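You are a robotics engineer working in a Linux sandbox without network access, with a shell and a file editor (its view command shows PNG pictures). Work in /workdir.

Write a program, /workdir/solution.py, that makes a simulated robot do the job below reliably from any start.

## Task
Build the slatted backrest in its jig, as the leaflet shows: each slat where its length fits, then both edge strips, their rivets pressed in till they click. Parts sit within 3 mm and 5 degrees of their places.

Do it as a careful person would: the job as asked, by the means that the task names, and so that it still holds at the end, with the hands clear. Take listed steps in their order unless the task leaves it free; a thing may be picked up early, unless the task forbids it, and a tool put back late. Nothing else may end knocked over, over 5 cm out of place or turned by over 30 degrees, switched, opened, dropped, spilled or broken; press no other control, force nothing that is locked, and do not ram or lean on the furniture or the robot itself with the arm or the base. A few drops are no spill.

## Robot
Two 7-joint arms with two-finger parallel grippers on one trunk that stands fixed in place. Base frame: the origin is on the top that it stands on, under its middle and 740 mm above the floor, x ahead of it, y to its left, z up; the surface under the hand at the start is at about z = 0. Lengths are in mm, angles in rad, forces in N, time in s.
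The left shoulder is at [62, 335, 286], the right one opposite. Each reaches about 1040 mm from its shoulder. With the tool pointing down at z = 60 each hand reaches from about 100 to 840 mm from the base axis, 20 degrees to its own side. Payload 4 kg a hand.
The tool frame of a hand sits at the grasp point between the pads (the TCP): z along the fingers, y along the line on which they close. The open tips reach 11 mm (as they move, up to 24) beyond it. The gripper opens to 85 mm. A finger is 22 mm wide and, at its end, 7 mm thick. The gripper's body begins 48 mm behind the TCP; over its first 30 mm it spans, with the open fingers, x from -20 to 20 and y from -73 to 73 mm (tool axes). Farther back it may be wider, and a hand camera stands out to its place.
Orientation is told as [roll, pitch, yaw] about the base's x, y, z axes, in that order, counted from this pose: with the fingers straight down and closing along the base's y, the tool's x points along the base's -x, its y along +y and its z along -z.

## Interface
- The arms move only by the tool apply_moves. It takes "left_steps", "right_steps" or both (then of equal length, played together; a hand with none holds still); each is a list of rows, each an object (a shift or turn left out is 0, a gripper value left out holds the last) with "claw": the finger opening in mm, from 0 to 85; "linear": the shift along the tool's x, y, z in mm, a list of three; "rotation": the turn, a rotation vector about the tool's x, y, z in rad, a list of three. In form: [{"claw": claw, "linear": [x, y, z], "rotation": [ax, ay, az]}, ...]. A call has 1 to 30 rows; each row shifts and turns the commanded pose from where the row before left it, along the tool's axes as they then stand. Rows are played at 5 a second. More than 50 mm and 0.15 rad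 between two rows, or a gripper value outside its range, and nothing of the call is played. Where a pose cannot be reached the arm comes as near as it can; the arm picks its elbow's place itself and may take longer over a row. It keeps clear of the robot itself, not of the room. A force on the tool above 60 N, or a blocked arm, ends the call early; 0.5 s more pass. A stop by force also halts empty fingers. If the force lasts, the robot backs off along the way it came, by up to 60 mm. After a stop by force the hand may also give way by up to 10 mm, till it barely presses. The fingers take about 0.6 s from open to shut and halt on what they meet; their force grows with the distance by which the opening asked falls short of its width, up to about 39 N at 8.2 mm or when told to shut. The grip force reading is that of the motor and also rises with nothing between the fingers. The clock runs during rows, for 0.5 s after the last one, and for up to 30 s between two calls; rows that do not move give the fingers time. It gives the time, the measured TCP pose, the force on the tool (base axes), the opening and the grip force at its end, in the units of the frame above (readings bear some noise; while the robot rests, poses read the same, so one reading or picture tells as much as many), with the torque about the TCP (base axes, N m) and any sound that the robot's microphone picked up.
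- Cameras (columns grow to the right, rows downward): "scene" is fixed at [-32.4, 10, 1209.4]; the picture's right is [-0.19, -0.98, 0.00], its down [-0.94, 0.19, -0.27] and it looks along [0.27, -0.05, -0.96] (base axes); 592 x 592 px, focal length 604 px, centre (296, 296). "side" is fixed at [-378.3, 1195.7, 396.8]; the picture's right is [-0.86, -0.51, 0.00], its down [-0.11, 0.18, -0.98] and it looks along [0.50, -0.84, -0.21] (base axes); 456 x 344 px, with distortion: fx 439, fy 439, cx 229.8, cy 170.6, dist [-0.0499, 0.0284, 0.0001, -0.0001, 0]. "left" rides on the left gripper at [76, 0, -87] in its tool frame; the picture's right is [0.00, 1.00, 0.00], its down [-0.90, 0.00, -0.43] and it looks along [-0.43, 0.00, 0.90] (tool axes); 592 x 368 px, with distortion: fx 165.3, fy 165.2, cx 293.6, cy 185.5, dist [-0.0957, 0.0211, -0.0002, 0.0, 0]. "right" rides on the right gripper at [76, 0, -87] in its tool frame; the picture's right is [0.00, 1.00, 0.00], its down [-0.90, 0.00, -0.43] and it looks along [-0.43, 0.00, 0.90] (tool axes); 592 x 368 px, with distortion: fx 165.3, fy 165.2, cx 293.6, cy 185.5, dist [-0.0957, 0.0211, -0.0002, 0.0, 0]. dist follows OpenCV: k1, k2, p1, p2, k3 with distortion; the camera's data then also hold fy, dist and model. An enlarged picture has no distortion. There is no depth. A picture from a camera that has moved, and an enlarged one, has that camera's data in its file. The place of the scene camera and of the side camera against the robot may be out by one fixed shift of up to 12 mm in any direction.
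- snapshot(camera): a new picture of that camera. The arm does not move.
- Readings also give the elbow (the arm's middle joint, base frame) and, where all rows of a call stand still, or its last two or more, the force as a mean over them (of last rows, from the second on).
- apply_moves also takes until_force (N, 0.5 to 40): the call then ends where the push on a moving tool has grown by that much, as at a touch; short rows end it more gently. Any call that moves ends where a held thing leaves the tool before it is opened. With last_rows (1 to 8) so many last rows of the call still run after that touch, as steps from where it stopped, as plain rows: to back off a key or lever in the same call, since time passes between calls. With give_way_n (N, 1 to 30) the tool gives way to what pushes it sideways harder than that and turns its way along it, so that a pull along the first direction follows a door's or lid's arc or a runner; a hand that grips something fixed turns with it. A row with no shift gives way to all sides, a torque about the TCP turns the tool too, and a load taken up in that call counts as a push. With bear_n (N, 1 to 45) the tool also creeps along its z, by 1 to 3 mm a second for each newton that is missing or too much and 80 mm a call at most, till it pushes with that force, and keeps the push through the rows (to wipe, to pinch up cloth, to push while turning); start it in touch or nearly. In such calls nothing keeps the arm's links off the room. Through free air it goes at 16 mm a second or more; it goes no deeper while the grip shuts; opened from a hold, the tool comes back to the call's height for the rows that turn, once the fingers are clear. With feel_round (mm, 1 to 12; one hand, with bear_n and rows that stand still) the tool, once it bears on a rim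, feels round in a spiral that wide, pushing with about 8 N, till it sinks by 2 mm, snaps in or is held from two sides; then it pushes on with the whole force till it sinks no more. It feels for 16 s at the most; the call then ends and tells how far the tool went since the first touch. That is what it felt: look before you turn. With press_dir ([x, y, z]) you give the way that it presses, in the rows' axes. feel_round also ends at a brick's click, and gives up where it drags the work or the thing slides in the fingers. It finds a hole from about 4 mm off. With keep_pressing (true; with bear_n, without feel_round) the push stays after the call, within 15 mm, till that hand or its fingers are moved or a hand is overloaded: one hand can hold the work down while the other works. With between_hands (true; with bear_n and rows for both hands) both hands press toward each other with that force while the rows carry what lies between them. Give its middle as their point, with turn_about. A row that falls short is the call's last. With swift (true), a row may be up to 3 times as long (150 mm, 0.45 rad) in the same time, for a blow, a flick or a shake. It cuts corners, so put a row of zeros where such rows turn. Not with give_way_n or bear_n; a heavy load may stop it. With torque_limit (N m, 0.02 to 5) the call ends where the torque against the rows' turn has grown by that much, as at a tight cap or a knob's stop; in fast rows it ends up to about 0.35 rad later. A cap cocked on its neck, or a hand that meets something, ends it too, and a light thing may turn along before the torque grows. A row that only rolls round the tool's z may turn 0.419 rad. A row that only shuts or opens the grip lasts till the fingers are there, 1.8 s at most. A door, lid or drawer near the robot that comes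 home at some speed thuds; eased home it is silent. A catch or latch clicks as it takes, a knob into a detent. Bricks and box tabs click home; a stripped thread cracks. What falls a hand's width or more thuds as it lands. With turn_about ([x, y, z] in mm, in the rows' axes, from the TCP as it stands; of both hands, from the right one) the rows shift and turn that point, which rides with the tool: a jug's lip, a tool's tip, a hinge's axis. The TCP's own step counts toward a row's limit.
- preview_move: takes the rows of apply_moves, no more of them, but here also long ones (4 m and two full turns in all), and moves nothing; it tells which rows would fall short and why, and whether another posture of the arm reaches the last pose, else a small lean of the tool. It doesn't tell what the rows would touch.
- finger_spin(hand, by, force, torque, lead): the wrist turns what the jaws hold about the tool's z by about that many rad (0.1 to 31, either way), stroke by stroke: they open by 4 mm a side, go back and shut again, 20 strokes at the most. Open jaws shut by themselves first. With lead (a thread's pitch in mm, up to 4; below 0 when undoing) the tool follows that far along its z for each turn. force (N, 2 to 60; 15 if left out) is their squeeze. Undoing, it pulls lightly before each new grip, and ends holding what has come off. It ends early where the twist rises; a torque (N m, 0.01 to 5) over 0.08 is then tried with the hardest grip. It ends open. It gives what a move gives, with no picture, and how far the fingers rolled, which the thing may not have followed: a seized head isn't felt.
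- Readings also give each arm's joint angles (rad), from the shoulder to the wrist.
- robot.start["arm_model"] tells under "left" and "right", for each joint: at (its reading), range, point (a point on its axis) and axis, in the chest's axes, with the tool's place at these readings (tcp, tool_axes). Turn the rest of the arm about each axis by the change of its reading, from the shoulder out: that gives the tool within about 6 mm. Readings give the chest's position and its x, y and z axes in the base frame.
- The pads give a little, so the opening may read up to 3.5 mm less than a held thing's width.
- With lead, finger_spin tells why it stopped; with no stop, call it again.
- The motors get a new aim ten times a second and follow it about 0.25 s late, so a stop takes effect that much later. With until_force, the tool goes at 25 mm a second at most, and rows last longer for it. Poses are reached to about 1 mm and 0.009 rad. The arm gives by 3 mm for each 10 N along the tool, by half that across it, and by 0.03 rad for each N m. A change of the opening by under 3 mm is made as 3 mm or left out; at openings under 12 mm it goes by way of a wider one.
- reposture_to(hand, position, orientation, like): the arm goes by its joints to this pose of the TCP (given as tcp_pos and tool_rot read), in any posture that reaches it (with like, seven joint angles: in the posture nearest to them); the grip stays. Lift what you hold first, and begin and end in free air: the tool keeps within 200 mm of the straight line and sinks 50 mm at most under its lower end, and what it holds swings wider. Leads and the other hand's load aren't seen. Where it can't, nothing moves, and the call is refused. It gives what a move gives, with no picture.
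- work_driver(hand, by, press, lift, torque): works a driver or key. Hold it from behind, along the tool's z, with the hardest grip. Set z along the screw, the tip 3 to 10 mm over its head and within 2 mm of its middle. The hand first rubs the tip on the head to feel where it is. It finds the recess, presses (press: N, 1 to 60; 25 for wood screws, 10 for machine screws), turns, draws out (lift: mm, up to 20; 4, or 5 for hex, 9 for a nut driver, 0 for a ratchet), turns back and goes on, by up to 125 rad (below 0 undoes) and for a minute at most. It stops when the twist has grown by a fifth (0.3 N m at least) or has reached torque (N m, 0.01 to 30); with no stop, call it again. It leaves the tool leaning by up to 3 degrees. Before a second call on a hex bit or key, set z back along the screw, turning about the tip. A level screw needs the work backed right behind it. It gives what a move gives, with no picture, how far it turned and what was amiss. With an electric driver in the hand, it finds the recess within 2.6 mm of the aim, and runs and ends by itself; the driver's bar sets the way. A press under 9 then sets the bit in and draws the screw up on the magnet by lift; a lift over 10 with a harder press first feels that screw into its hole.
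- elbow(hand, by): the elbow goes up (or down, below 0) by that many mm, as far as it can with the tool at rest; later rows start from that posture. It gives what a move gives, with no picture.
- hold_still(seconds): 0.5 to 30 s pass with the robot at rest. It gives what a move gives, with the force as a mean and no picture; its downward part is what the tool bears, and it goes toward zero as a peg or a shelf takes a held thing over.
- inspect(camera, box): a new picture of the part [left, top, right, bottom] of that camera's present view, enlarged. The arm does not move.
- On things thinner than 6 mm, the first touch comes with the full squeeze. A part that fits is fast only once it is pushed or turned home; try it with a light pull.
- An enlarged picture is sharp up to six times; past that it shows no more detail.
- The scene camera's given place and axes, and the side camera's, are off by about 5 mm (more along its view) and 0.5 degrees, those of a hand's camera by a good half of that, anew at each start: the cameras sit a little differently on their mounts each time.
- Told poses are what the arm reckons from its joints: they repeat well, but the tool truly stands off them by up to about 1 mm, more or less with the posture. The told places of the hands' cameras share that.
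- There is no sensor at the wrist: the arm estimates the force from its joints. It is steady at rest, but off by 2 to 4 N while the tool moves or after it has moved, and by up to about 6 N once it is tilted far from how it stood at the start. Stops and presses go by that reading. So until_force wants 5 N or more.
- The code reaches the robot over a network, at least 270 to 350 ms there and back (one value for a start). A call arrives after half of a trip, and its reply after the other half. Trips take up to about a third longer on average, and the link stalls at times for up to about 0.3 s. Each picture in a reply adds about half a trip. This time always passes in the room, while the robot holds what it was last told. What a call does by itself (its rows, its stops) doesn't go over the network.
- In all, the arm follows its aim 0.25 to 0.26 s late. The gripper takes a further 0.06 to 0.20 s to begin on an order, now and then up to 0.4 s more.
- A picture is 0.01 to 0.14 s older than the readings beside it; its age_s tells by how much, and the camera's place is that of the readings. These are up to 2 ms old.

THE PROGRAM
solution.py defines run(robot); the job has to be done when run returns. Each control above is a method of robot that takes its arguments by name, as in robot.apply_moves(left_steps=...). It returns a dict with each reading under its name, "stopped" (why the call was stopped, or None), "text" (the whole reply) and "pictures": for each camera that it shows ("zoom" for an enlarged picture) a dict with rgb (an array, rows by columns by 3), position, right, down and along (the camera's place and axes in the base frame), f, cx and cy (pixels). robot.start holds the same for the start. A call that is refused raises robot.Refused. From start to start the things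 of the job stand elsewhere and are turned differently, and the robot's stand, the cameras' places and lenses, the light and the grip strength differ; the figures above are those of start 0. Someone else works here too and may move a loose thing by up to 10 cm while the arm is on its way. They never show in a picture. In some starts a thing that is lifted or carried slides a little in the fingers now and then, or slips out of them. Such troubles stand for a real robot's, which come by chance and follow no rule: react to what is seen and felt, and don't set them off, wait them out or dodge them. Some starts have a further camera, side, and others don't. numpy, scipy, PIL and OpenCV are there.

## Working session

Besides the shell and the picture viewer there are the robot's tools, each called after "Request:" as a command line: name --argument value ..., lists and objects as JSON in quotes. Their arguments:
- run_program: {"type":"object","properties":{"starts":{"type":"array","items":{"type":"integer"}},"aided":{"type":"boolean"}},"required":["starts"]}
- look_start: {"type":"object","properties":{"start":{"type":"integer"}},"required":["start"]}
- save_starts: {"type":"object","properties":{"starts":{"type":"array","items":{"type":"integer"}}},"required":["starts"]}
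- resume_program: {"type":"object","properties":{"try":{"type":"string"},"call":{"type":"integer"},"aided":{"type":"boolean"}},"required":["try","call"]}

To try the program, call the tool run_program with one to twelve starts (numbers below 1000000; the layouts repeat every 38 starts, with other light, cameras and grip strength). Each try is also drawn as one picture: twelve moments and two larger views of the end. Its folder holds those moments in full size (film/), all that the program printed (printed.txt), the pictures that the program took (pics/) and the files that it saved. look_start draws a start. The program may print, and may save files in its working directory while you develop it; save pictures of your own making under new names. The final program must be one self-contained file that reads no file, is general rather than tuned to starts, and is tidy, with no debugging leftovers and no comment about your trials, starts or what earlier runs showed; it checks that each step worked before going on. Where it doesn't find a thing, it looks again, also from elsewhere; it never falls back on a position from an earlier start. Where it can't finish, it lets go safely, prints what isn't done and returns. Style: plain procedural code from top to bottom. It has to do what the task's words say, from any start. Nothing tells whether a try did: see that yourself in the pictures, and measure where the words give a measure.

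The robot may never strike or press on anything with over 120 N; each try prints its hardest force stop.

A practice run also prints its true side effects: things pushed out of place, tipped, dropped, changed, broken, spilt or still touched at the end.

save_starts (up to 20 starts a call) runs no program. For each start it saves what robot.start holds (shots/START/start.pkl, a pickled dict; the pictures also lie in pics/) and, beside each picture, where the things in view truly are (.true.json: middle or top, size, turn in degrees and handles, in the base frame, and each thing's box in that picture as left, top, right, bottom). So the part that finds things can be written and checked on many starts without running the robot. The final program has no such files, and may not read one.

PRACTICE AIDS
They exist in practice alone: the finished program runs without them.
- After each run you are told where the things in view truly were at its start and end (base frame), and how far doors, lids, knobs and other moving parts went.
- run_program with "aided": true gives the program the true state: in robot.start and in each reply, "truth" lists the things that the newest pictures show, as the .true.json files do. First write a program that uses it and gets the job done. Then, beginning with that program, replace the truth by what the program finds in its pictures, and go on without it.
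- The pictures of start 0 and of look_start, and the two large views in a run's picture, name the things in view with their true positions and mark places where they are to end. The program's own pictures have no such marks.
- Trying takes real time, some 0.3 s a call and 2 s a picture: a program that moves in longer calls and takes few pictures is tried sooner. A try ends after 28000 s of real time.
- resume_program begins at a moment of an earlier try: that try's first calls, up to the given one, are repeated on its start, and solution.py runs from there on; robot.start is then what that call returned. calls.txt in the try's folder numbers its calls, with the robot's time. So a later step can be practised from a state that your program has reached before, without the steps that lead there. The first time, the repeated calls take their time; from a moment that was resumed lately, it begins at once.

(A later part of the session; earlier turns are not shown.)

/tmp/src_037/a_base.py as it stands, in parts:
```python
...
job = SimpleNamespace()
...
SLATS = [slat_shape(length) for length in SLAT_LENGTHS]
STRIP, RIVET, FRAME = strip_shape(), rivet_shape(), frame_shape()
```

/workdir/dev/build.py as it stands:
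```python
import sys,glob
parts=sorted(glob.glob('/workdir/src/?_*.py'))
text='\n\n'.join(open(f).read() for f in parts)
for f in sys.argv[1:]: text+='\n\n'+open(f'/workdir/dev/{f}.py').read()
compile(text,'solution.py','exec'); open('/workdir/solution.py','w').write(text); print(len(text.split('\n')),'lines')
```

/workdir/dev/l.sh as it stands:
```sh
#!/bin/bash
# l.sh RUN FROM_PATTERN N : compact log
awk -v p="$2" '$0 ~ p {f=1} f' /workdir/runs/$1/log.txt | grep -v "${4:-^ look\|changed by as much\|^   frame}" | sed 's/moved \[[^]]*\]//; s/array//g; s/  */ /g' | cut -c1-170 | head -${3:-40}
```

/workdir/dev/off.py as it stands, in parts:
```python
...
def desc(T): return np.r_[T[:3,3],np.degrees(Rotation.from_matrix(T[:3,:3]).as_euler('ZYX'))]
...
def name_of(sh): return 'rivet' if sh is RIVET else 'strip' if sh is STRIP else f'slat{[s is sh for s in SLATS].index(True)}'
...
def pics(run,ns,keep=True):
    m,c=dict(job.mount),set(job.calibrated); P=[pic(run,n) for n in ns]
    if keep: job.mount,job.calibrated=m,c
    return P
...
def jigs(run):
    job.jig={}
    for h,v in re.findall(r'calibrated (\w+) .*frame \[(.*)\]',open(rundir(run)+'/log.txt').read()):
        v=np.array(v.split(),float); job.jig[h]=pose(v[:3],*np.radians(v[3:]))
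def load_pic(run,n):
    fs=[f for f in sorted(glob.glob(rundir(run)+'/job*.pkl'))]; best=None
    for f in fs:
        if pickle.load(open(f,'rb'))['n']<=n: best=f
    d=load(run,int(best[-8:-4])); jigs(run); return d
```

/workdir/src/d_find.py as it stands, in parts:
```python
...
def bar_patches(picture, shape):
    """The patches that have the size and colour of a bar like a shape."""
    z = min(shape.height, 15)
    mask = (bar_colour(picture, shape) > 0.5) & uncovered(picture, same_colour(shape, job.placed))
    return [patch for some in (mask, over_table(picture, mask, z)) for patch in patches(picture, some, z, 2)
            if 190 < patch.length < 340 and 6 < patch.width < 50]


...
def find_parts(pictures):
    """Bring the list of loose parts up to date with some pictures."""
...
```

```bash
cd /workdir; cat > /tmp/w8.py <<'EOF'
exec(open('/workdir/dev/off.py').read())
_l=locate
def locate(*a,**k):
    r=_l(*a,**k); print('     ',desc(a[2]).round(),'->',desc(r.pose).round(),round(r.share,2),round(r.ends,2)); return r
for ns in ((95,96),(23,24),(90,91)):
    load_pic('040_start41',ns[0]); jigs('033_start41'); P=pics('040_start41',ns)
    for p in P: print(p.n,[(x.centre.round(),round(x.length),round(x.width)) for x in bar_patches(p,SLATS[0])])
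    if ns[0]!=23: continue
    find_parts(P)
    print(ns,[(name_of(x.shape),desc(x.pose).round(),round(x.share,2),round(x.ends,2)) for x in job.loose if x.shape is not RIVET])
EOF
python /tmp/w8.py | sed 's/np.float64//g; s/array//g' | cut -c1-260
```

```text
95 [(([ 597., -365.,   15.]), 251, 29), (([ 597., -365.,   15.]), 251, 29)]
96 [(([ 597., -363.,   15.]), 251, 29), (([ 597., -363.,   15.]), 251, 29)]
23 [(([ 596., -307.,   15.]), 232, 29), (([ 308., -340.,   15.]), 273, 23), (([ 363., -403.,   15.]), 244, 26), (([ 596., -307.,   15.]), 232, 29), (([ 308., -340.,   15.]), 273, 23), (([ 363., -403.,   15.]), 244, 26)]
24 [(([ 597., -306.,   15.]), 234, 33), (([ 305., -341.,   15.]), 272, 30), (([ 597., -306.,   15.]), 234, 33), (([ 305., -341.,   15.]), 272, 30)]
      [ 596. -307.   -0.  176.    0.    0.] -> [ 597. -307.   -1.  176.   -0.    2.] 0.15 0.1
      [ 597. -307.   -1.  176.   -0.    2.] -> [ 597. -307.   -1.  176.   -0.    2.] 0.14 0.0
      [ 595. -320.    9.  176.    0.   90.] -> [ 595. -320.   11.  176.   -0.   91.] 0.91 0.75
      [ 595. -320.   11.  176.   -0.   91.] -> [ 595. -320.   11.  176.   -0.   91.] 0.92 0.81
      [ 305. -341.   -0.    5.    0.    0.] -> [ 301. -340.    1.    5.   -1.   -0.] 0.98 0.97
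      [ 301. -340.    1.    5.   -1.   -0.] -> [ 301. -340.    1.    5.   -1.   -0.] 0.98 0.97
      [ 363. -403.   -0.    2.    0.    0.] -> [ 357. -403.   -1.    1.   -1.   -1.] 0.93 0.95
      [ 357. -403.   -1.    1.   -1.   -1.] -> [ 358. -403.   -1.    1.   -0.   -0.] 0.93 0.95
      [ 491. -471.   -0.  175.    0.    0.] -> [ 491. -472.    0.  175.    0.   -0.] 1.0 1.0
(23, 24) [('slat0', ([ 595., -320.,   10.,  176.,    0.,   90.]), (0.92), (0.81)), ('slat5', ([ 301., -340.,    0.,    5.,    0.,    0.]), (0.98), (0.97)), ('slat2', ([ 358., -403.,    0.,    1.,    0.,    0.]), (0.93), (0.95)), ('strip', ([ 491., -472.,    0.
90 [(([ 544., -410.,   15.]), 255, 22), (([ 307., -339.,   15.]), 272, 26), (([ 544., -410.,   15.]), 255, 22), (([ 307., -339.,   15.]), 272, 26)]
91 [(([ 548., -409.,   15.]), 257, 26), (([ 548., -409.,   15.]), 257, 26)]
```

```bash
cd /workdir; python dev/resume.py 033_start41 37; python dev/build.py hooks _state x8
```

```text
9318 bytes; placed []
2166 lines
```

Request:
resume_program --try "033_start41" --call 37

```text
start 41: the program ran to its end; ended at 1520 s after 674 calls; force stops 0; side effects: none; picture: runs/041_start41/film.png
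truly, at the start (base frame, mm): back slat middle [356.0, 210.0, 14.0], turned 0.0 degrees; back slat middle [323.0, 247.0, 14.0], turned 0.0 degrees; back slat middle [310.0, 299.0, 14.0], turned 7.0 degrees; back slat middle [409.0, 360.0, 14.0], turned -3.0 degrees; back slat middle [369.0, -288.0, 14.0], turned 3.0 degrees; back slat middle [300.0, -340.0, 14.0], turned -175.0 degrees; back slat middle [357.0, -402.0, 14.0], turned 2.0 degrees; edge strip middle [398.0, 439.0, 4.0], turned -97.0 degrees; edge strip middle [490.0, -471.0, 4.0], turned 85.0 degrees; push rivet middle [234.0, -537.0, 8.0], turned 143.0 degrees; push rivet middle [124.0, -170.0, 8.0], turned -136.0 degrees; push rivet middle [154.0, -224.0, 8.0], turned -163.0 degrees; push rivet middle [461.0, -214.0, 8.0], turned -53.0 degrees; backrest frame middle [361.0, -15.0, 19.0], turned -90.0 degrees; leaflet middle [662.0, 16.0, 133.0], turned -91.0 degrees
truly, at the end (base frame, mm): back slat middle [362.0, -14.0, 30.0], turned -90.0 degrees; back slat middle [323.0, 247.0, 14.0], turned 0.0 degrees; back slat middle [418.0, -14.0, 30.0], turned -90.0 degrees; back slat middle [334.0, -15.0, 30.0], turned -90.0 degrees; back slat middle [446.0, -15.0, 30.0], turned 90.0 degrees; back slat middle [300.0, -340.0, 14.0], turned -175.0 degrees; back slat middle [390.0, -15.0, 30.0], turned 90.0 degrees; edge strip middle [398.0, 439.0, 4.0], turned -97.0 degrees; edge strip middle [490.0, -471.0, 4.0], turned 85.0 degrees; push rivet middle [234.0, -537.0, 8.0], turned 143.0 degrees; push rivet middle [124.0, -170.0, 8.0], turned -136.0 degrees; push rivet middle [154.0, -224.0, 8.0], turned -163.0 degrees; push rivet middle [461.0, -214.0, 8.0], turned -53.0 degrees; backrest frame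 middle [362.0, -15.0, 19.0], turned -90.0 degrees; leaflet middle [662.0, 16.0, 133.0], turned -91.0 degrees
slat 1 laid [ 591.42 -268.79    9.36   -0.36   -0.     89.88]
reverse True
slat 2 laid [ 594.91 -273.54    8.92 -178.98    0.46  -91.51]
reverse True
slat 3 laid [ 574.59 -328.07    9.97   31.77    0.19   90.82]
reverse True
slat 4 laid [ 456.27 -400.8     9.18 -179.69    0.33   88.  ]
reverse True
slat 5 laid [474.67 357.93  10.47   0.82   0.29  90.98]
reverse True
ABORTED
events slat 1: slipped; slat 4: slipped clicks 0 1199 s real 177 cpu
```

```bash
cd /workdir; dev/l.sh 041_start41 '==' 150 '^   frame\|^  part\|^ look\|^  plan\|misfit\|changed by\|^    fit\|bear\|touch' | sed 's/cpu.*//; s/ open 0//'
```

```text
== slat 1 pic 23 call 71 t 201.7
examined slat0 [ 593.16 -299.05 25.6 177.4 1.93 -179.67] 0.83/0.09 
 reply 243.9 ['stopped in row 3 (right hand): the held thing left the tool; the commanded pose is now the measured one']
!! take Setback: the part slipped out of the fingers pic 28 t 243.9
!!!! slat 1 the part slipped out of the fingers pic 28 t 243.9
== slat 1 pic 28 call 91 t 243.9
examined slat0 [ 590.4 -298.68 27.3 179.72 0. -180. ] 0.83/0.11 
took slat0 right cost 3.7/3.7 [ 485.63 -298.17 42.35 -0.28 0. 180. ] open 44 width 20.1 37.9 t 288.5
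set down right cost 3.5/3.5 [ 495. -300. 32.19 0. 0. -125.57] [ 599.83 -287.3 23.32 -179.91 -0.17 125.63] 
== slat 1 pic 33 call 118 t 307.2
examined slat0 [ 596.5 -295.23 9.25 -6.61 0.02 -84.47] 0.50/0.00 
tipped [ 596.5 -295.23 9.25 -6.61 0.02 -84.47] right cost 0.0/0.0 [ 491.88 -289.16 43.73 83.39 -18.91 180. ] t 352.0
== slat 1 pic 38 call 135 t 352.0
took slat0 right cost 0.2/0.2 [ 611.09 -304.97 45.22 -7.97 0. 180. ] open 33 width 20.1 37.4 t 377.9
took slat1 right cost 0.9/1.2 [ 302.75 299.64 35.58 -172.81 0. 180. ] open 44 width 19.8 38.4 t 429.4
set down right cost 5.0/5.0 [ 585. -300. 31.35 180. 0. 134.16] [ 593.67 -274.48 7.13 -0.11 0.11 45.89] 
examined slat1 [ 594.91 -273.54 8.92 -178.98 0.46 -91.51] 0.50/0.00 
tipped [ 595.39 -300.53 8.21 -178.98 0.46 88.49] right cost 0.0/0.0 [ 595.5 -306.54 43.73 91.03 -18.91 180. ] t 507.0
== slat 2 pic 57 call 206 t 507.0
examined slat1 [ 596.46 -303.82 27.3 0.02 0. 180. ] 0.85/0.07 
took slat1 right cost 3.7/3.7 [ 486.91 -303.86 42.35 0.02 0. 180. ] open 44 width 20.1 37.7 t 544.0
set down right cost 5.0/5.0 [ 495. -300. 32.19 -15. 0. -125.57] [ 603.66 -316.24 23.18 -14.99 0.11 -125.8 ] 
== slat 2 pic 62 call 228 t 564.3
examined slat1 [ 601.8 -325.25 8.04 -17.3 0.25 -87.35] 0.50/0.00 
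tipped [ 601.8 -325.25 8.04 -17.3 0.25 -87.35] right cost 0.0/0.0 [ 495.56 -298.46 43.73 72.69 -18.91 180. ] t 606.8
== slat 2 pic 67 call 245 t 606.8
took slat1 right cost 0.2/0.2 [ 610.64 -335.82 45.21 -18.03 0. 180. ] open 33 width 20.1 37.6 t 632.2
took slat2 right cost 0.9/1.1 [ 366.18 -403.11 35.58 1.33 0. 180. ] open 44 width 19.8 37.5 t 716.2
set down right cost 3.1/3.6 [ 585. -360. 31.35 -150. 0. 134.16] [ 580.72 -333.36 11.28 -149.58 0.69 -46.18] 
examined slat2 [ 574.59 -328.07 9.97 31.77 0.19 90.82] 0.50/0.00 
tipped [ 588.8 -351.03 9.58 31.77 0.19 -89.18] right cost 0.0/0.0 [ 591.97 -356.14 43.73 121.76 -18.91 180. ] t 785.5
== slat 3 pic 102 call 355 t 785.5
examined slat2 [ 602.56 -372.12 10.3 31.59 0. -90. ] 0.66/0.56 
took slat2 right cost 1.0/1.0 [ 597.99 -347.95 25.66 31.59 0. 180. ] open 32 width 7.6 38.0 t 819.5
set down right cost 3.5/3.8 [ 525. -360. 24.96 -150. 0. -180. ] [ 522.35 -336.13 13.51 -150.03 0.92 -89.83] 
== slat 3 pic 109 call 378 t 837.5
examined slat2 [ 520.78 -334.88 9.23 32.89 -0.01 91.35] 0.50/0.00 
tipped [ 520.78 -334.88 9.23 32.89 -0.01 91.35] right cost 0.0/0.2 [ 421.64 -391.84 43.73 122.89 18.91 180. ] t 882.6
== slat 3 pic 114 call 395 t 882.6
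took slat2 right cost 0.2/0.2 [ 526.23 -320.35 45.2 34.17 0. 180. ] open 33 width 20.1 37.6 t 903.3
took slat3 right cost 1.9/1.9 [ 366.7 210.72 44.08 -179.99 0. -180. ] open 31 width 20.1 37.1 t 941.6
set down right cost 4.9/4.9 [ 465. -360. 37.27 -180. 0. -134.16] [ 455.71 -391.79 9.13 179.89 -0.11 46.41] 
examined slat3 [ 456.27 -400.8 9.18 -179.69 0.33 88. ] 0.50/0.00 
tipped [ 456.11 -373.81 10.12 -179.69 0.33 -92. ] right cost 0.0/0.0 [ 456.08 -367.8 43.73 -89.68 -18.91 180. ] t 1004.7
== slat 4 pic 133 call 464 t 1004.7
examined slat3 [ 457.62 -375.34 27.3 1.49 0. 180. ] 0.86/0.07 
took slat3 right cost 3.7/3.7 [ 576.68 -372.25 42.35 1.49 0. 180. ] open 44 width 20.1 37.9 t 1043.0
set down right cost 5.3/5.3 [ 435. -540. 32.19 180. 0. -125.57] [ 554.33 -553.6 25.56 179.71 0.69 -125.17] 
== slat 4 pic 138 call 490 t 1063.8
examined slat3 [ 553.62 -546.96 10.47 4.68 0.3 90.9 ] 0.50/0.00 
tipped [ 553.62 -546.96 10.47 4.68 0.3 90.9 ] right cost 0.0/0.0 [ 434.58 -550.68 43.73 -85.32 -18.91 180. ] t 1108.9
== slat 4 pic 143 call 508 t 1108.9
took slat3 right cost 0.2/0.2 [ 565.96 -535.39 45.19 6.19 0. 180. ] open 33 width 20.1 37.9 t 1131.0
 reply 1136.2 ['stopped (right hand): the held thing left the tool; the commanded pose is now the measured one']
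!! travel Setback: the part slipped out of the fingers pic 147 t 1136.2
!!!! slat 4 the part slipped out of the fingers pic 147 t 1136.2
== slat 4 pic 147 call 522 t 1136.2
examined slat3 [376.29 -48.73 30.13 78.14 -1.5 0.18] 0.99/0.50 
took slat3 left cost 0.2/0.2 [ 378.65 -38.17 75.31 78.14 -1.5 -179.82] open 33 width 20.1 37.7 t 1189.9
took slat4 left cost 0.9/0.9 [401.21 361.43 35.58 -2.7 0. 180. ] open 44 width 19.8 37.9 t 1229.0
set down left cost 2.5/2.5 [ 465. 330. 31.35 0. 0. -134.16] [ 475.19 355.45 9.18 -179.91 0.17 -46.12] 
examined slat4 [474.67 357.93 10.47 0.82 0.29 90.98] 0.50/0.00 
tipped [475.05 330.94 10.01 0.82 0.29 -89.02] left cost 0.0/0.0 [475.14 324.93 43.73 90.81 -18.91 180. ] t 1287.0
== slat 5 pic 169 call 599 t 1287.0
examined slat4 [475.84 331.89 27.3 0.07 0. 180. ] 0.85/0.07 
took slat4 left cost 3.7/3.7 [599.72 332.05 42.35 0.07 0. 180. ] open 44 width 20.1 38.2 t 1328.3
set down left cost 4.5/4.9 [225. 330. 32.19 -75. 0. 125.57] [180.34 445.97 26.28 -74.86 0.8 125.11] 
== slat 5 pic 174 call 626 t 1346.2
examined slat4 [184.55 449.78 10.3 104.34 0. -90. ] 0.76/0.50 
tipped [184.55 449.78 10.3 104.34 0. -90. ] left cost 0.0/0.3 [221.02 331.4 43.73 14.34 18.91 180. ] t 1406.0
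== slat 5 pic 179 call 645 t 1406.0
took slat4 left cost 2.4/2.7 [193.85 428.04 32.68 102.62 31.51 180. ] open 44 width 20.1 37.7 t 1428.6
set down left cost 4.1/4.1 [345. 330. 31.98 0. 31.51 180. ] [367.12 329.98 0.5 0.09 0.06 -0.1 ] 
== slat 5 pic 183 call 667 t 1451.9
examined slat4 [367.35 331.07 0.3 0.25 0. 0. ] 0.88/0.93 
took slat4 left cost 0.2/0.2 [379.35 331.12 45.18 0.25 0. 180. ] open 33 width 20.1 38.1 t 1487.0
```

```bash
cd /workdir; ls; ls src dev; wc -l src/*.py; cat src/a_base.py src/b_motion.py
```

```text
dev
pics
runs
shots
solution.py
src
start0
view
dev:
_state.py
build.py
col.py
core0.py
ed.py
f.py
g.py
geo1.pkl
geo1.py
geo2.py
geo3.py
hooks.py
kin0.py
l.sh
layout.py
lib0.py
lib1.py
mont.py
off.py
one.py
r1.py
resume.py
t1.py
t2.py
t3.py
t4.py
t5.py
t6.py
t7.py
t8.py
t9.py
truth.py
v.py
vis0.py
x1.py
x2.py
x3.py
x4.py
x5.py
x6.py
x7.py
x8.py

src:
a_base.py
b_motion.py
c_vision.py
d_find.py
e_grips.py
f_seats.py
z_run.py
  267 src/a_base.py
  319 src/b_motion.py
  229 src/c_vision.py
  559 src/d_find.py
  270 src/e_grips.py
  167 src/f_seats.py
  174 src/z_run.py
 1985 total
"""Build the slatted backrest: seven slats, two edge strips and four push rivets.

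The hand cameras find and measure everything by fitting the outlines of the known parts to the
pictures. Lengths are in mm and angles in rad; a pose is a 4 x 4 matrix in the base frame.
"""
import contextlib
import functools
import heapq
import itertools
from types import SimpleNamespace

import cv2
import numpy as np
from numpy.linalg import inv, norm
from scipy import ndimage
from scipy.spatial.transform import Rotation

HANDS = ("right", "left")
UP = np.array([0.0, 0.0, 1.0])

# The parts. The frame's x points to its TOP end, and its z counts from the face under the strips.
SLAT_LENGTHS = 229.25 + 9.55 * np.arange(7)
SLAT_WIDTH, SLAT_PAD, SLAT_THICK, SLAT_HEIGHT, SLAT_TAPER = 20.0, 19.0, 7.5, 27.0, 1.4
STRIP_LENGTH, STRIP_WIDTH, STRIP_THICK, STRIP_HOLE = 246.2, 24.0, 8.0, 112.6
HEAD_RADIUS, HEAD_THICK, DOME, SHANK_RADIUS, SHANK = 7.45, 6.0, 2.4, 2.9, 16.0
RIVET_SLANT = 0.3  # Of a rivet that rests on its tip and the edge of its head.
FRAME_END, FRAME_SIDE, FRAME_TAPER, FRAME_HEIGHT, FRAME_RIM = 130.1, 142.15, 0.17, 24.2, 3.35
POCKET_PITCH, POCKET_DEPTH, POCKET_PLAY = 28.0, 7.5, 0.55
HOLES = np.array([[111, -106.1, 0], [-111, -143.9, 0], [111, 106.1, 0], [-111, 143.9, 0]])

# The arms. SIGNS turns joint readings into turns about z, y, z, y, z, y, z from the shoulder out.
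SHOULDER = {"right": np.array([60.0, -330.0, 285.7]), "left": np.array([60.0, 330.0, 285.7])}
SIGNS = {"right": np.array([1, 1, -1, 1, -1, 1, -1]), "left": np.array([-1, 1, 1, 1, 1, 1, 1])}
UPPER_ARM, FOREARM, WRIST, LINK_RADIUS, ARM_GAP = 420.8, 314.4, 309.4, 62, 165
JOINT_LOW = np.array([-2.2, -2.0, -2.9, 0.45, -1.6, 0.15, -2.85])
JOINT_HIGH = np.array([2.2, 2.0, 2.9, 2.49, 1.6, 1.9, 2.85])
CAMERA_AT = np.array([76.0, 0.0, -87.0])
FLIP = np.diag([-1.0, 1.0, -1.0, 1.0])  # The tool's axes at told angles of zero.

# The height map. What is not seen to be table counts as TALL, and what lies beyond the table as a WALL.
MAP_ORIGIN, MAP_SIZE = np.array([-300, -1200]), (1300, 2300)
TABLE, TALL, WALL = -1.0, 280.0, 3000.0
POSTS = [((0, 0), 58), ((60, -330), 50), ((60, 330), 50)]  # The robot's trunk and the feet of its arms.

# All that is known during a run; run() fills it.
job = SimpleNamespace()


class Setback(Exception):
    """A step did not work; the part in question is to be looked for and tried again."""


# ---------------------------------------------------------------------------------------- poses

def pose(at=(0, 0, 0), heading=0.0, pitch=0.0, roll=0.0):
    result = np.eye(4)
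    result[:3, :3] = Rotation.from_euler("ZYX", [heading, pitch, roll]).as_matrix()
    result[:3, 3] = at
    return result


def tool_pose(at, heading, lean=0.0):
    """Fingers down with the camera on the side of heading; a positive lean raises the camera."""
    return pose(at, heading, -lean, np.pi)


def nudge(change):
    """The pose made of a shift and a rotation vector."""
    result = np.eye(4)
    result[:3, :3] = cv2.Rodrigues(np.array(change[3:6], float))[0]
    result[:3, 3] = change[:3]
    return result


def moved(base, shift):
    result = base.copy()
    result[:3, 3] += shift
    return result


def apply(base, points):
    return np.asarray(points, float) @ base[:3, :3].T + base[:3, 3]


def heading_of(vector):
    return np.arctan2(vector[1], vector[0])


def towards(heading):
    return np.array([np.cos(heading), np.sin(heading), 0.0])


def wrap(angle):
    return (angle + np.pi) % (2 * np.pi) - np.pi


def unit(vectors):
    return vectors / np.maximum(norm(vectors, axis=-1, keepdims=True), 1e-9)


# --------------------------------------------------------------------------------------- shapes
# A shape has convex pieces (its volume) and edge samples. A sample holds a point, the edge's
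# direction and the normals of the two faces that meet there. It is seen where just one of the
# faces looks at the camera; the lip of a dark hollow is seen wherever its first face does.

def edge(start, end, first, second, step, lip=False):
    start, end = np.asarray(start, float), np.asarray(end, float)
    count = max(1, round(norm(end - start) / step))
    points = start + (np.arange(count)[:, None] + 0.5) / count * (end - start)
    return np.c_[points, np.tile(np.r_[unit(end - start), first, second, lip], (count, 1))]


def ring(radius, count):
    angles = np.arange(count) * 2 * np.pi / count
    return radius * np.c_[np.cos(angles), np.sin(angles), np.zeros(count)]


def hole_lip(centre, radius, face):
    points = centre + ring(radius, 20)
    return [edge(a, b, face, unit(centre - (a + b) / 2), 9, True)
            for a, b in zip(points, np.roll(points, -1, 0))]


def prism_edges(outline, depth, step):
    """Edges of an outline, listed anticlockwise about depth, that is swept along depth."""
    axis = unit(depth)
    ends = np.roll(outline, -1, 0)
    sides = unit(np.cross(ends - outline, axis))
    edges = []
    for a, b, side, before in zip(outline, ends, sides, np.roll(sides, 1, 0)):
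        edges += [edge(a, b, -axis, side, step), edge(a + depth, b + depth, axis, side, step),
                  edge(a, a + depth, side, before, step / 2)]
    return edges


def box(xs, ys, zs):
    return np.array(list(itertools.product(xs, ys, zs)), float)


def make_shape(colour, pieces, edges, **sizes):
    return SimpleNamespace(colour=colour, pieces=pieces, points=np.vstack(pieces), edges=np.vstack(edges), **sizes)


def bar_skin(length, width, thick, top, count=233):
    """Points spread evenly over the four long faces of a bar, with their normals. top(x) is its upper face."""
    x = ((np.arange(count) + 0.5) / count - 0.5) * length
    corners = np.cumsum([0, width, thick, width, thick])
    round_it = np.arange(count) * 0.618034 % 1 * corners[-1]
    y = np.interp(round_it, corners, np.array([-1, 1, 1, -1, -1]) * width / 2)
    z = np.interp(round_it, corners, [0, 0, -thick, -thick, 0]) + top(x)
    return np.c_[x, y, z, np.array([UP, [0, 1, 0], -UP, [0, -1, 0]])[np.digitize(round_it, corners) - 1]]


def slat_top(length, x):
    """Height of a slat's upper face above its feet."""
    rise = np.maximum(1 - (x / (length / 2 - SLAT_PAD)) ** 2, 0)
    return SLAT_THICK + (SLAT_HEIGHT - SLAT_THICK) * rise


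def slat_shape(length):
    """A slat along x, arch up, with its origin between its feet."""
    xs = np.r_[-length / 2, np.linspace(-1, 1, 13) * (length / 2 - SLAT_PAD), length / 2]
    top = np.c_[xs, np.full(len(xs), -SLAT_WIDTH / 2), slat_top(length, xs)]
    bottom = top - SLAT_THICK * UP
    bottom[[0, -1], 0] += SLAT_TAPER, -SLAT_TAPER
    across = np.array([0, SLAT_WIDTH, 0])
    corners = np.stack([top, bottom, top + across, bottom + across], 1)
    sections = [np.linspace(first, second, 4) for first, second in zip(corners, corners[1:])]
    pieces = [np.vstack(section[k:k + 2]) for section in sections for k in range(3)]
    edges = prism_edges(np.vstack([top, bottom[::-1]]), across, 3)
    skin = bar_skin(length, SLAT_WIDTH, SLAT_THICK, functools.partial(slat_top, length))
    return make_shape("slat", pieces, edges, skin=skin, length=length, width=SLAT_WIDTH, height=SLAT_HEIGHT)


def strip_shape():
    """A strip along x with its origin in the middle of its lower face."""
    corner = ring(5.0, 12)
    outline = np.array([corner[(3 * i + k) % 12] + [sx * (STRIP_LENGTH / 2 - 5), sy * (STRIP_WIDTH / 2 - 5), 0]
                        for i, (sx, sy) in enumerate(((1, 1), (-1, 1), (-1, -1), (1, -1))) for k in range(4)])
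    edges = prism_edges(outline, STRIP_THICK * UP, 3)
    for x in (-STRIP_HOLE, STRIP_HOLE):
        edges += hole_lip(np.array([x, 0, STRIP_THICK]), 3.45, UP)
    xs = np.linspace(-0.5, 0.5, 34) * STRIP_LENGTH
    pieces = [box(pair, (-STRIP_WIDTH / 2, STRIP_WIDTH / 2), (0, STRIP_THICK)) for pair in zip(xs, xs[1:])]
    skin = bar_skin(STRIP_LENGTH, STRIP_WIDTH, STRIP_THICK, lambda x: STRIP_THICK)
    return make_shape("strip", pieces, edges, skin=skin, length=STRIP_LENGTH, width=STRIP_WIDTH, height=STRIP_THICK)


def rivet_shape():
    """A rivet with its origin in the middle of its head and its shank along x."""
    under, tip = HEAD_THICK / 2, HEAD_THICK / 2 + SHANK
    head = [(-under - DOME, 0.01), (-under - 0.8 * DOME, 3.3), (-under - 0.35 * DOME, 6), (-under, HEAD_RADIUS),
            (under, HEAD_RADIUS)]
    shank = [(under, SHANK_RADIUS), (tip - 2, SHANK_RADIUS), (tip, 1.8), (tip, 0.01)]
    circle = np.roll(ring(1.0, 36), 1, 1)
    grid = np.array([radius * circle + [x, 0, 0] for x, radius in head + shank])
    ahead = np.roll(grid, -1, 1)
    faces = unit(np.cross((ahead - grid)[1:] + (ahead - grid)[:-1], grid[1:] - grid[:-1]))
    edges = []
    for i, k in itertools.product(range(len(faces)), range(36)):
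        edges.append(edge(grid[i, k], grid[i + 1, k], faces[i, k], faces[i, k - 1], 1.0))
        if i not in (0, len(head)):
            edges.append(edge(grid[i, k], ahead[i, k], faces[i, k], faces[i - 1, k], 1.0))
    pieces = [grid[:len(head), ::3].reshape(-1, 3), grid[len(head):, ::6].reshape(-1, 3)]
    return make_shape("dark", pieces, edges, length=tip + under + DOME, width=2 * HEAD_RADIUS)


def frame_outline(inset, z):
    end, side = FRAME_END - inset, FRAME_SIDE - inset
    return np.array([[sx * end, sy * (side - FRAME_TAPER * sx * end), z]
                     for sx, sy in ((1, 1), (-1, 1), (-1, -1), (1, -1))])


def frame_shape():
    """The frame's rim, holes and pockets; the pieces also cover the jig and the rivet holder."""
    outer, rim, face, inner = (frame_outline(*a) for a in ((0, FRAME_RIM), (3, FRAME_RIM), (0, 0), (26, 0)))
    pieces, edges, rails = [], [], []
    for i in range(4):
        side = unit(np.cross(outer[i] - outer[i - 1], UP))
        edges.append(edge(outer[i - 1], outer[i], UP, side, 2))
        edges += hole_lip(HOLES[i], 3.33, UP)
        pieces += [np.vstack([a[[i - 1, i]], b[[i - 1, i]]]) for a, b in ((outer, rim), (face, inner))]
        rails.append(np.vstack([outline[[i - 1, i]] * [1, 1, 0] + z * UP for outline in (outer, frame_outline(34, 0))
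                                for z in (FRAME_RIM, 9 - FRAME_HEIGHT)]))
        pieces.append(box(outer[i, 0] + np.sign(outer[i, 0]) * np.array([-43, 13]),
                          outer[i, 1] + np.sign(outer[i, 1]) * np.array([-43, 13 + 6 * (outer[i, 0] > 0)]), [-5]))
    for slot, sy in itertools.product(range(7), (1, -1)):
        x, y = POCKET_PITCH * (3 - slot), sy * (SLAT_LENGTHS[slot] / 2 + POCKET_PLAY)
        half = SLAT_WIDTH / 2 + POCKET_PLAY
        edges.append(edge([x - 8, y, 0], [x + 8, y, 0], UP, [0, -sy, 0], 3, True))
        edges += [edge([x + sx * half, y - 2 * sy, 0], [x + sx * half, y - 13 * sy, 0], UP, [-sx, 0, 0], 3, True)
                  for sx in (1, -1)]
    pieces += [box((-148.5, 148.5), (-184, 184), [9 - FRAME_HEIGHT]), box((-125, 65), (-238, -212), [12 - FRAME_HEIGHT])]
    return make_shape("grey", pieces, edges, rails=rails)


def tip_reach(opening):
    """How far the finger tips stand beyond the TCP."""
    return float(np.interp(opening, [0, 20, 40, 60, 85], [24.4, 24.3, 22.6, 19.2, 11.2]))


def gripper_pieces(opening):
    """Pads, fingers, linkages and palm in the tool frame."""
    y, z = opening / 2, tip_reach(opening)
    sections = [(11, [(y, z), (y + 6.5, z), (y + 6.5, z - 38), (y, z - 38)]),
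                (8, [(y + 6, z - 7), (y + 14, z - 8), (y + 14, z - 45), (y + 6, z - 45)]),
                (19.5, [(y, z - 39), (y + 15, z - 36), (24, -88), (6, -88)]),
                (13, [(y + 8, z - 36), (y + 27, z - 42), (y / 4 + 64, z / 2 - 80), (58, -92), (15, -92)])]
    pieces = [np.array([[sx * half, sy * b, c] for sx in (1, -1) for b, c in section])
              for half, section in sections for sy in (1, -1)]
    return pieces + [np.vstack([box((-19, 19), (-15, 15), [-53.5]), box((-30, 30), (-42, 42), [-90])])]


def pad_shape(opening):
    """The camera's side of the two light pads in the tool frame."""
    y, z = opening / 2, tip_reach(opening) - 3.3
    edges = []
    for sy in (1, -1):
        outside = sy * (y + 6.5)
        edges += [edge([11, outside, z - 2], [11, outside, z - 32], [1, 0, 0], [0, sy, 0], 1, True),
                  edge([11, sy * (y + 2), z - 33.95], [11, sy * (y + 6), z - 33.95], [1, 0, 0], -UP, 0.3, True),
                  edge([11, sy * (y + 2), z], [11, sy * (y + 6), z], [1, 0, 0], UP, 0.3)]
    return make_shape("dark", gripper_pieces(opening), edges)


SLATS = [slat_shape(length) for length in SLAT_LENGTHS]
STRIP, RIVET, FRAME = strip_shape(), rivet_shape(), frame_shape()
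# ------------------------------------------------------------------------------ the arms' geometry

def posture(hand, tool):
    """Joint turns that reach a tool pose with the elbow straight up and the wrist bent downward, or None."""
    wrist = tool[:3, 3] - WRIST * tool[:3, 2] - SHOULDER[hand]
    cosine = (wrist @ wrist - UPPER_ARM ** 2 - FOREARM ** 2) / (2 * UPPER_ARM * FOREARM)
    if abs(cosine) >= 1:
        return None
    bend, azimuth = np.arccos(cosine), heading_of(wrist)
    lift = np.arctan2(norm(wrist[:2]), wrist[2]) - np.arctan2(FOREARM * np.sin(bend), UPPER_ARM + FOREARM * cosine)
    turn = pose(heading=azimuth, pitch=lift + bend)[:3, :3].T @ tool[:3, :3] * [-1, -1, 1]
    twist, flex, spin = heading_of(turn[:, 2]), np.arccos(np.clip(turn[2, 2], -1, 1)), np.arctan2(turn[2, 1], -turn[2, 0])
    joints = np.array([azimuth, lift, 0, bend, twist, flex, spin])
    return joints if (JOINT_LOW < joints).all() and (joints < JOINT_HIGH).all() else None


def strain(joints):
    """How awkward a posture is: a straight or fully bent wrist, a folded or stretched elbow."""
    return (4 * max(0, 0.35 - joints[5]) + 3 * max(0, joints[5] - 1.6) + 3 * max(0, joints[3] - 2.35)
            + 3 * max(0, 0.9 - joints[3]) + 2 * max(0, abs(joints[6]) - 2.5))


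def arm_places(hand, joints):
    """For rows of joint turns: points along the arm's links, the TCPs and the tool's axes."""
    upper = Rotation.from_euler("ZY", joints[:, :2])
    fore = upper * Rotation.from_euler("ZY", joints[:, 2:4])
    last = fore * Rotation.from_euler("ZYZ", joints[:, 4:])
    elbow = SHOULDER[hand] + upper.apply(UPPER_ARM * UP)
    wrist = elbow + fore.apply(FOREARM * UP)
    tcp = wrist + last.apply(WRIST * UP)
    links = np.concatenate([np.linspace(a, b, 6, axis=1) for a, b in (
        (SHOULDER[hand], elbow), (elbow, wrist), (wrist, wrist + 0.45 * (tcp - wrist)))], 1)
    return links, tcp, last.as_matrix() * [-1, -1, 1]


def point_cloud(pieces, step):
    return np.vstack([np.linspace(a, b, int(norm(b - a) / step) + 2)
                      for piece in pieces for a, b in itertools.combinations(piece, 2)])


@functools.lru_cache(maxsize=None)
def hand_cloud(opening, step):
    """Points on the hand in the tool frame; step is their spacing on the fingers."""
    gripper = gripper_pieces(opening)
    body = [box((63, 98), (-18, 18), (-115, -80)), box((-55, -29), (-20, 20), (-122, -84)),
            box((0, 82), (-46, 46), (-168, -138))]
    rings = [ring(radius, 24) + z * UP for radius, z in ((39, -90), (39, -115), (47, -140), (47, -180))]
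    return np.vstack([point_cloud(gripper[:4], step), point_cloud(gripper[4:] + body, 4 * step), *rings])


# ---------------------------------------------------------------------------------- the height map

def cells(points):
    places = np.round(points[..., :2] - MAP_ORIGIN).astype(int)
    return np.clip(places[..., 1], 0, MAP_SIZE[1] - 1), np.clip(places[..., 0], 0, MAP_SIZE[0] - 1)


def part_heights(margin, skip=None):
    """The height of the jig and the parts on each square millimetre, all widened by margin."""
    bodies = [(thing.shape, thing.pose) for thing in job.loose + job.placed if thing is not skip]
    if job.frame is not None:
        bodies.append((FRAME, job.frame))
    heights = np.full(MAP_SIZE[::-1], TABLE, np.float32)
    for piece in sorted((apply(where, piece) for shape, where in bodies for piece in shape.pieces),
                        key=lambda piece: piece[:, 2].max()):
        fill(heights, piece[:, :2] - MAP_ORIGIN, float(piece[:, 2].max()))
    return cv2.dilate(heights, disc(margin))


def height_map(margin, skip=None):
    return np.maximum(part_heights(margin, skip), job.room)


def headroom(points, heights):
    """How far the lowest of the points stays above the map."""
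    return (points[..., 2] - heights[cells(points)]).min()


def link_room(hand, links):
    """For each posture, by how much the arm's links keep off tall things and off the other arm's shoulder."""
    links = links[:, 3:]
    above = links[..., 2] - LINK_RADIUS - job.room_for_links[cells(links)]
    aside = norm((links - SHOULDER[other_hand(hand)])[..., :2], axis=2) - ARM_GAP
    return np.minimum(above, aside).min(1)


def links_clear(hand, links):
    """Whether the links keep off tall things and off the other arm, or at least get no nearer than at first."""
    other = other_hand(hand)
    theirs, tcp, _ = arm_places(other, job.arm[other].joints[None])
    gaps = norm(links[:, :, None] - np.vstack([theirs[0], tcp]), axis=3).min((1, 2)) - ARM_GAP
    return all(room.min() > min(0, room[0] - 3) for room in (gaps, link_room(hand, links)))


def other_hand(hand):
    return HANDS[1 - HANDS.index(hand)]


def moving_cloud(hand, opening, load):
    cloud = hand_cloud(round(opening), 8)
    return cloud if load is None else np.vstack([cloud, apply(load.pose, load.shape.points)])


def travel_map():
    """Heights to stay above in free moves; low things that went unseen are cleared as well."""
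    return np.maximum(height_map(8), 30) + 6


def hover_over(hand, tool, cloud, heights):
    """The lowest pose straight above a tool pose from which the arm can travel, or None."""
    rise = max(0.0, 3 - headroom(apply(tool, cloud), heights))
    hover = moved(tool, rise * UP)
    postures = [posture(hand, tool), posture(hand, hover)]
    if rise > 110 or any(joints is None for joints in postures):
        return None
    return hover if link_room(hand, arm_places(hand, np.array(postures))[0]).min() > 25 else None


# ------------------------------------------------------------------------------------------ motion

def note(reply):
    """Keep a reply's readings."""
    for hand in HANDS:
        if hand + "_tcp_pos" in reply:
            arm = job.arm[hand]
            arm.tool = pose(reply[hand + "_tcp_pos"], *reply[hand + "_tool_rot"][::-1]) @ FLIP
            arm.joints = SIGNS[hand] * reply[hand + "_joint angles"]
            arm.opening, arm.squeeze = reply[hand + "_gripper_width"], reply[hand + "_grasp_force"]
            arm.force = np.array(reply[hand + "_contact_force"])
    job.clicks += any(line.startswith("heard") and ("snap" in line or "click" in line)
                      for line in reply["text"].splitlines())
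    return reply


def check_load(hand, reply):
    """Raise a setback if the part in the hand has slipped out or turned over."""
    arm = job.arm[hand]
    if arm.load is None:
        return
    if "left the tool" in (reply["stopped"] or "") or arm.opening < 2.5:
        job.missed_at, job.attempt, arm.load = (arm.tool @ arm.load.pose)[:3, 3], None, None
        raise Setback("the part slipped out of the fingers")
    if arm.opening < 0.6 * arm.load.width:
        arm.load.width = arm.opening
        raise Setback("the part turned in the fingers")


def slide(hand, target, step=15.0, rest=0, **options):
    """Move the tool straight to a pose. Gives the last reply; its "stopped" tells of a touch."""
    arm = job.arm[hand]
    start = arm.aim
    change = inv(start) @ target
    turn = Rotation.from_matrix(change[:3, :3]).as_rotvec()
    count = int(max(1, np.ceil(norm(change[:3, 3]) / step), np.ceil(norm(turn) / 0.1)))
    rows = [{"linear": (change[:3, 3] @ nudge(np.r_[0, 0, 0, turn * i / count])[:3, :3] / count).tolist(),
             "rotation": (turn / count).tolist()} for i in range(count)] + [{}] * rest
    arm.aim = target
    for first in range(0, len(rows), 30):
        reply = note(job.robot.apply_moves(**{hand + "_steps": rows[first:first + 30]}, **options))
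        if reply["stopped"]:
            line = target[:3, 3] - start[:3, 3]
            share = np.clip((arm.tool[:3, 3] - start[:3, 3]) @ line / max(line @ line, 1e-6), 0, 1)
            arm.aim = start @ nudge(share * np.r_[change[:3, 3], turn])
            break
    if norm(arm.aim[:3, 3] - arm.tool[:3, 3]) > 25:
        arm.aim = arm.tool
    check_load(hand, reply)
    return reply


def rise(hand, height, step=15.0):
    return slide(hand, moved(job.arm[hand].aim, height * UP), step)


def steer(hand, tool):
    """Move the tool a short way to a pose, and take up as much as can be of the arm's dead band."""
    arm = job.arm[hand]
    slide(hand, tool, 8)
    for tolerance in (0.3, 0.35, 0.4, 0.5, 0.6):
        shift = apply(tool, 35 * UP) - apply(arm.tool, 35 * UP)
        turn = Rotation.from_matrix(arm.tool[:3, :3].T @ tool[:3, :3]).as_rotvec()
        turn[abs(turn) < 0.005] = 0
        if norm(shift[:2]) < tolerance and not turn.any():
            break
        slide(hand, moved(arm.aim, 0.6 * shift) @ nudge(np.r_[0, 0, 0, 0.5 * turn]))


def lower(hand, depth):
    """Go down by some way, but stop at whatever is met; tells whether there was something."""
    return bool(slide(hand, moved(job.arm[hand].aim, -depth * UP), 5, until_force=10)["stopped"])


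def touch(hand, depth):
    """Go down slowly, by some way at the most; tells whether something was touched."""
    return bool(slide(hand, moved(job.arm[hand].aim, -depth * UP), 1.2, until_force=6)["stopped"])


def set_fingers(hand, opening):
    if abs(job.arm[hand].opening - opening) > 1:
        note(job.robot.apply_moves(**{hand + "_steps": [{"claw": float(opening)}]}))


def swing_is_clear(hand, first, second, cloud, heights):
    """Whether the even turn of all joints from one posture to another touches nothing."""
    joints = np.linspace(first, second, int(abs(second - first).sum() / 0.04) + 3)
    links, tcp, axes = arm_places(hand, joints)
    line = np.linspace(tcp[0], tcp[-1], len(tcp))
    if norm(tcp - line, axis=1).max() > 170 or tcp[:, 2].min() < line[:, 2].min() - 35:
        return False
    points = cloud @ axes.transpose(0, 2, 1) + tcp[:, None]
    spare = (points[..., 2] - heights[cells(points)]).min(1)
    return spare.min() >= min(0, spare[0] - 1, spare[-1] - 1) and links_clear(hand, links)


def waypoints(hand, start, goal):
    """Tool poses by way of which the arm may get from one pose to another."""
    ends = [job.arm[hand].joints, posture(hand, goal)]
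    poses = [moved(end, height * UP) for end in (start, goal) for height in (10, 25, 45, 80, 150, 260)]
    azimuths = [ends[0][0], ends[1][0], (ends[0][0] + ends[1][0]) / 2, 0.0]
    spins = [ends[0][6], ends[1][6], -np.pi / 2, 0.0, np.pi / 2]
    for azimuth, spin, radius, z in itertools.product(azimuths, spins, (265, 340, 420), (90, 130, 220, 340)):
        at = SHOULDER[hand] * [1, 1, 0] + radius * towards(azimuth) + z * UP
        poses.append(tool_pose(at, azimuth - spin))
    return poses


def plan(hand, goal, barred):
    """The tool poses of a free route to a goal, found by a best-first search, or None."""
    arm = job.arm[hand]
    cloud, heights = moving_cloud(hand, arm.opening, arm.load), travel_map()
    stops = [(arm.tool, arm.joints), (goal, posture(hand, goal))]
    for tool in waypoints(hand, arm.tool, goal):
        joints = posture(hand, tool)
        if joints is not None and headroom(apply(tool, cloud), heights) > 0:
            stops.append((tool, joints))
    joints = np.array([stop[1] for stop in stops])
    costs = abs(joints[:, None] - joints).max(2) + 0.2 * abs(joints[:, None] - joints).sum(2) + 0.3
    if arm.load is not None:
        costs += np.array([max(0, stop[0][2, 3] - goal[2, 3]) / 80 for stop in stops])  # Parts are carried low.
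    queue, reached = [(0.0, 0.0, [0])], set()
    for _ in range(6000):
        if not queue:
            break
        _, cost, route = heapq.heappop(queue)
        here = route[-1]
        if here in reached:
            continue
        if here and (len(route) == 2 and any(abs(joints[here] - refused).max() < 0.01 for refused in barred)
                     or not swing_is_clear(hand, joints[route[-2]], joints[here], cloud, heights)):
            continue
        if here == 1:
            return [stops[i] for i in route[1:]]
        reached.add(here)
        for step in set(range(len(stops))) - reached:
            total = cost + costs[here, step]
            heapq.heappush(queue, (total + (step != 1) * costs[step, 1], total, route + [step]))
    return None


def lift_clear(hand):
    """Raise the hand till it and its load are above all that lies below them."""
    arm = job.arm[hand]
    need = 3 - headroom(apply(arm.aim, moving_cloud(hand, arm.opening, arm.load)), travel_map())
    if 2 < need < 120:
        rise(hand, need)


def travel(hand, goal):
    """Take the hand to a pose in free air by a route that touches nothing."""
    arm = job.arm[hand]
    lift_clear(hand)
    make_room(other_hand(hand), hand, goal)
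    barred = []
    while len(barred) < 6:
        route = plan(hand, goal, barred)
        if route is None:
            break
        for tool, joints in route:
            try:
                reply = note(job.robot.reposture_to(
                    hand=hand, position=tool[:3, 3].tolist(), like=(SIGNS[hand] * joints).tolist(),
                    orientation=Rotation.from_matrix((tool @ FLIP)[:3, :3]).as_euler("xyz").tolist()))
            except job.robot.Refused:
                barred.append(joints)
                break
            arm.aim = arm.tool if reply["stopped"] else tool
            check_load(hand, reply)
            if reply["stopped"]:
                raise Setback("the arm was stopped on its way")
        else:
            return
    raise Setback("no free route")


def make_room(hand, worker, goal):
    """Swing an idle arm outward if it stands near the way of the other one."""
    way = np.linspace(job.arm[worker].joints, posture(worker, goal), 5)
    links, tcp, _ = arm_places(worker, way)
    busy = np.vstack([links.reshape(-1, 3), tcp])

    def distance(joints):
        links, tcp, _ = arm_places(hand, joints[None])
        return norm(np.vstack([links[0], tcp])[:, None] - busy, axis=2).min()

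    if job.parking or distance(job.arm[hand].joints) > 330:
        return
    cloud, heights = moving_cloud(hand, job.arm[hand].opening, None), travel_map()
    options = []
    for azimuth in np.radians(np.arange(0, 91, 15)) * np.sign(SHOULDER[hand][1]):
        tool = tool_pose(SHOULDER[hand] * [1, 1, 0] + 265 * towards(azimuth) + 340 * UP, azimuth)
        if hover_over(hand, tool, cloud, heights) is not None:
            options.append((min(distance(posture(hand, tool)), 450) - 10 * abs(azimuth), tool))
    gap, tool = max(options, key=lambda option: option[0], default=(0, None))
    if gap > distance(job.arm[hand].joints) + 20:
        job.parking = True
        try:
            travel(hand, tool)
        finally:
            job.parking = False
```

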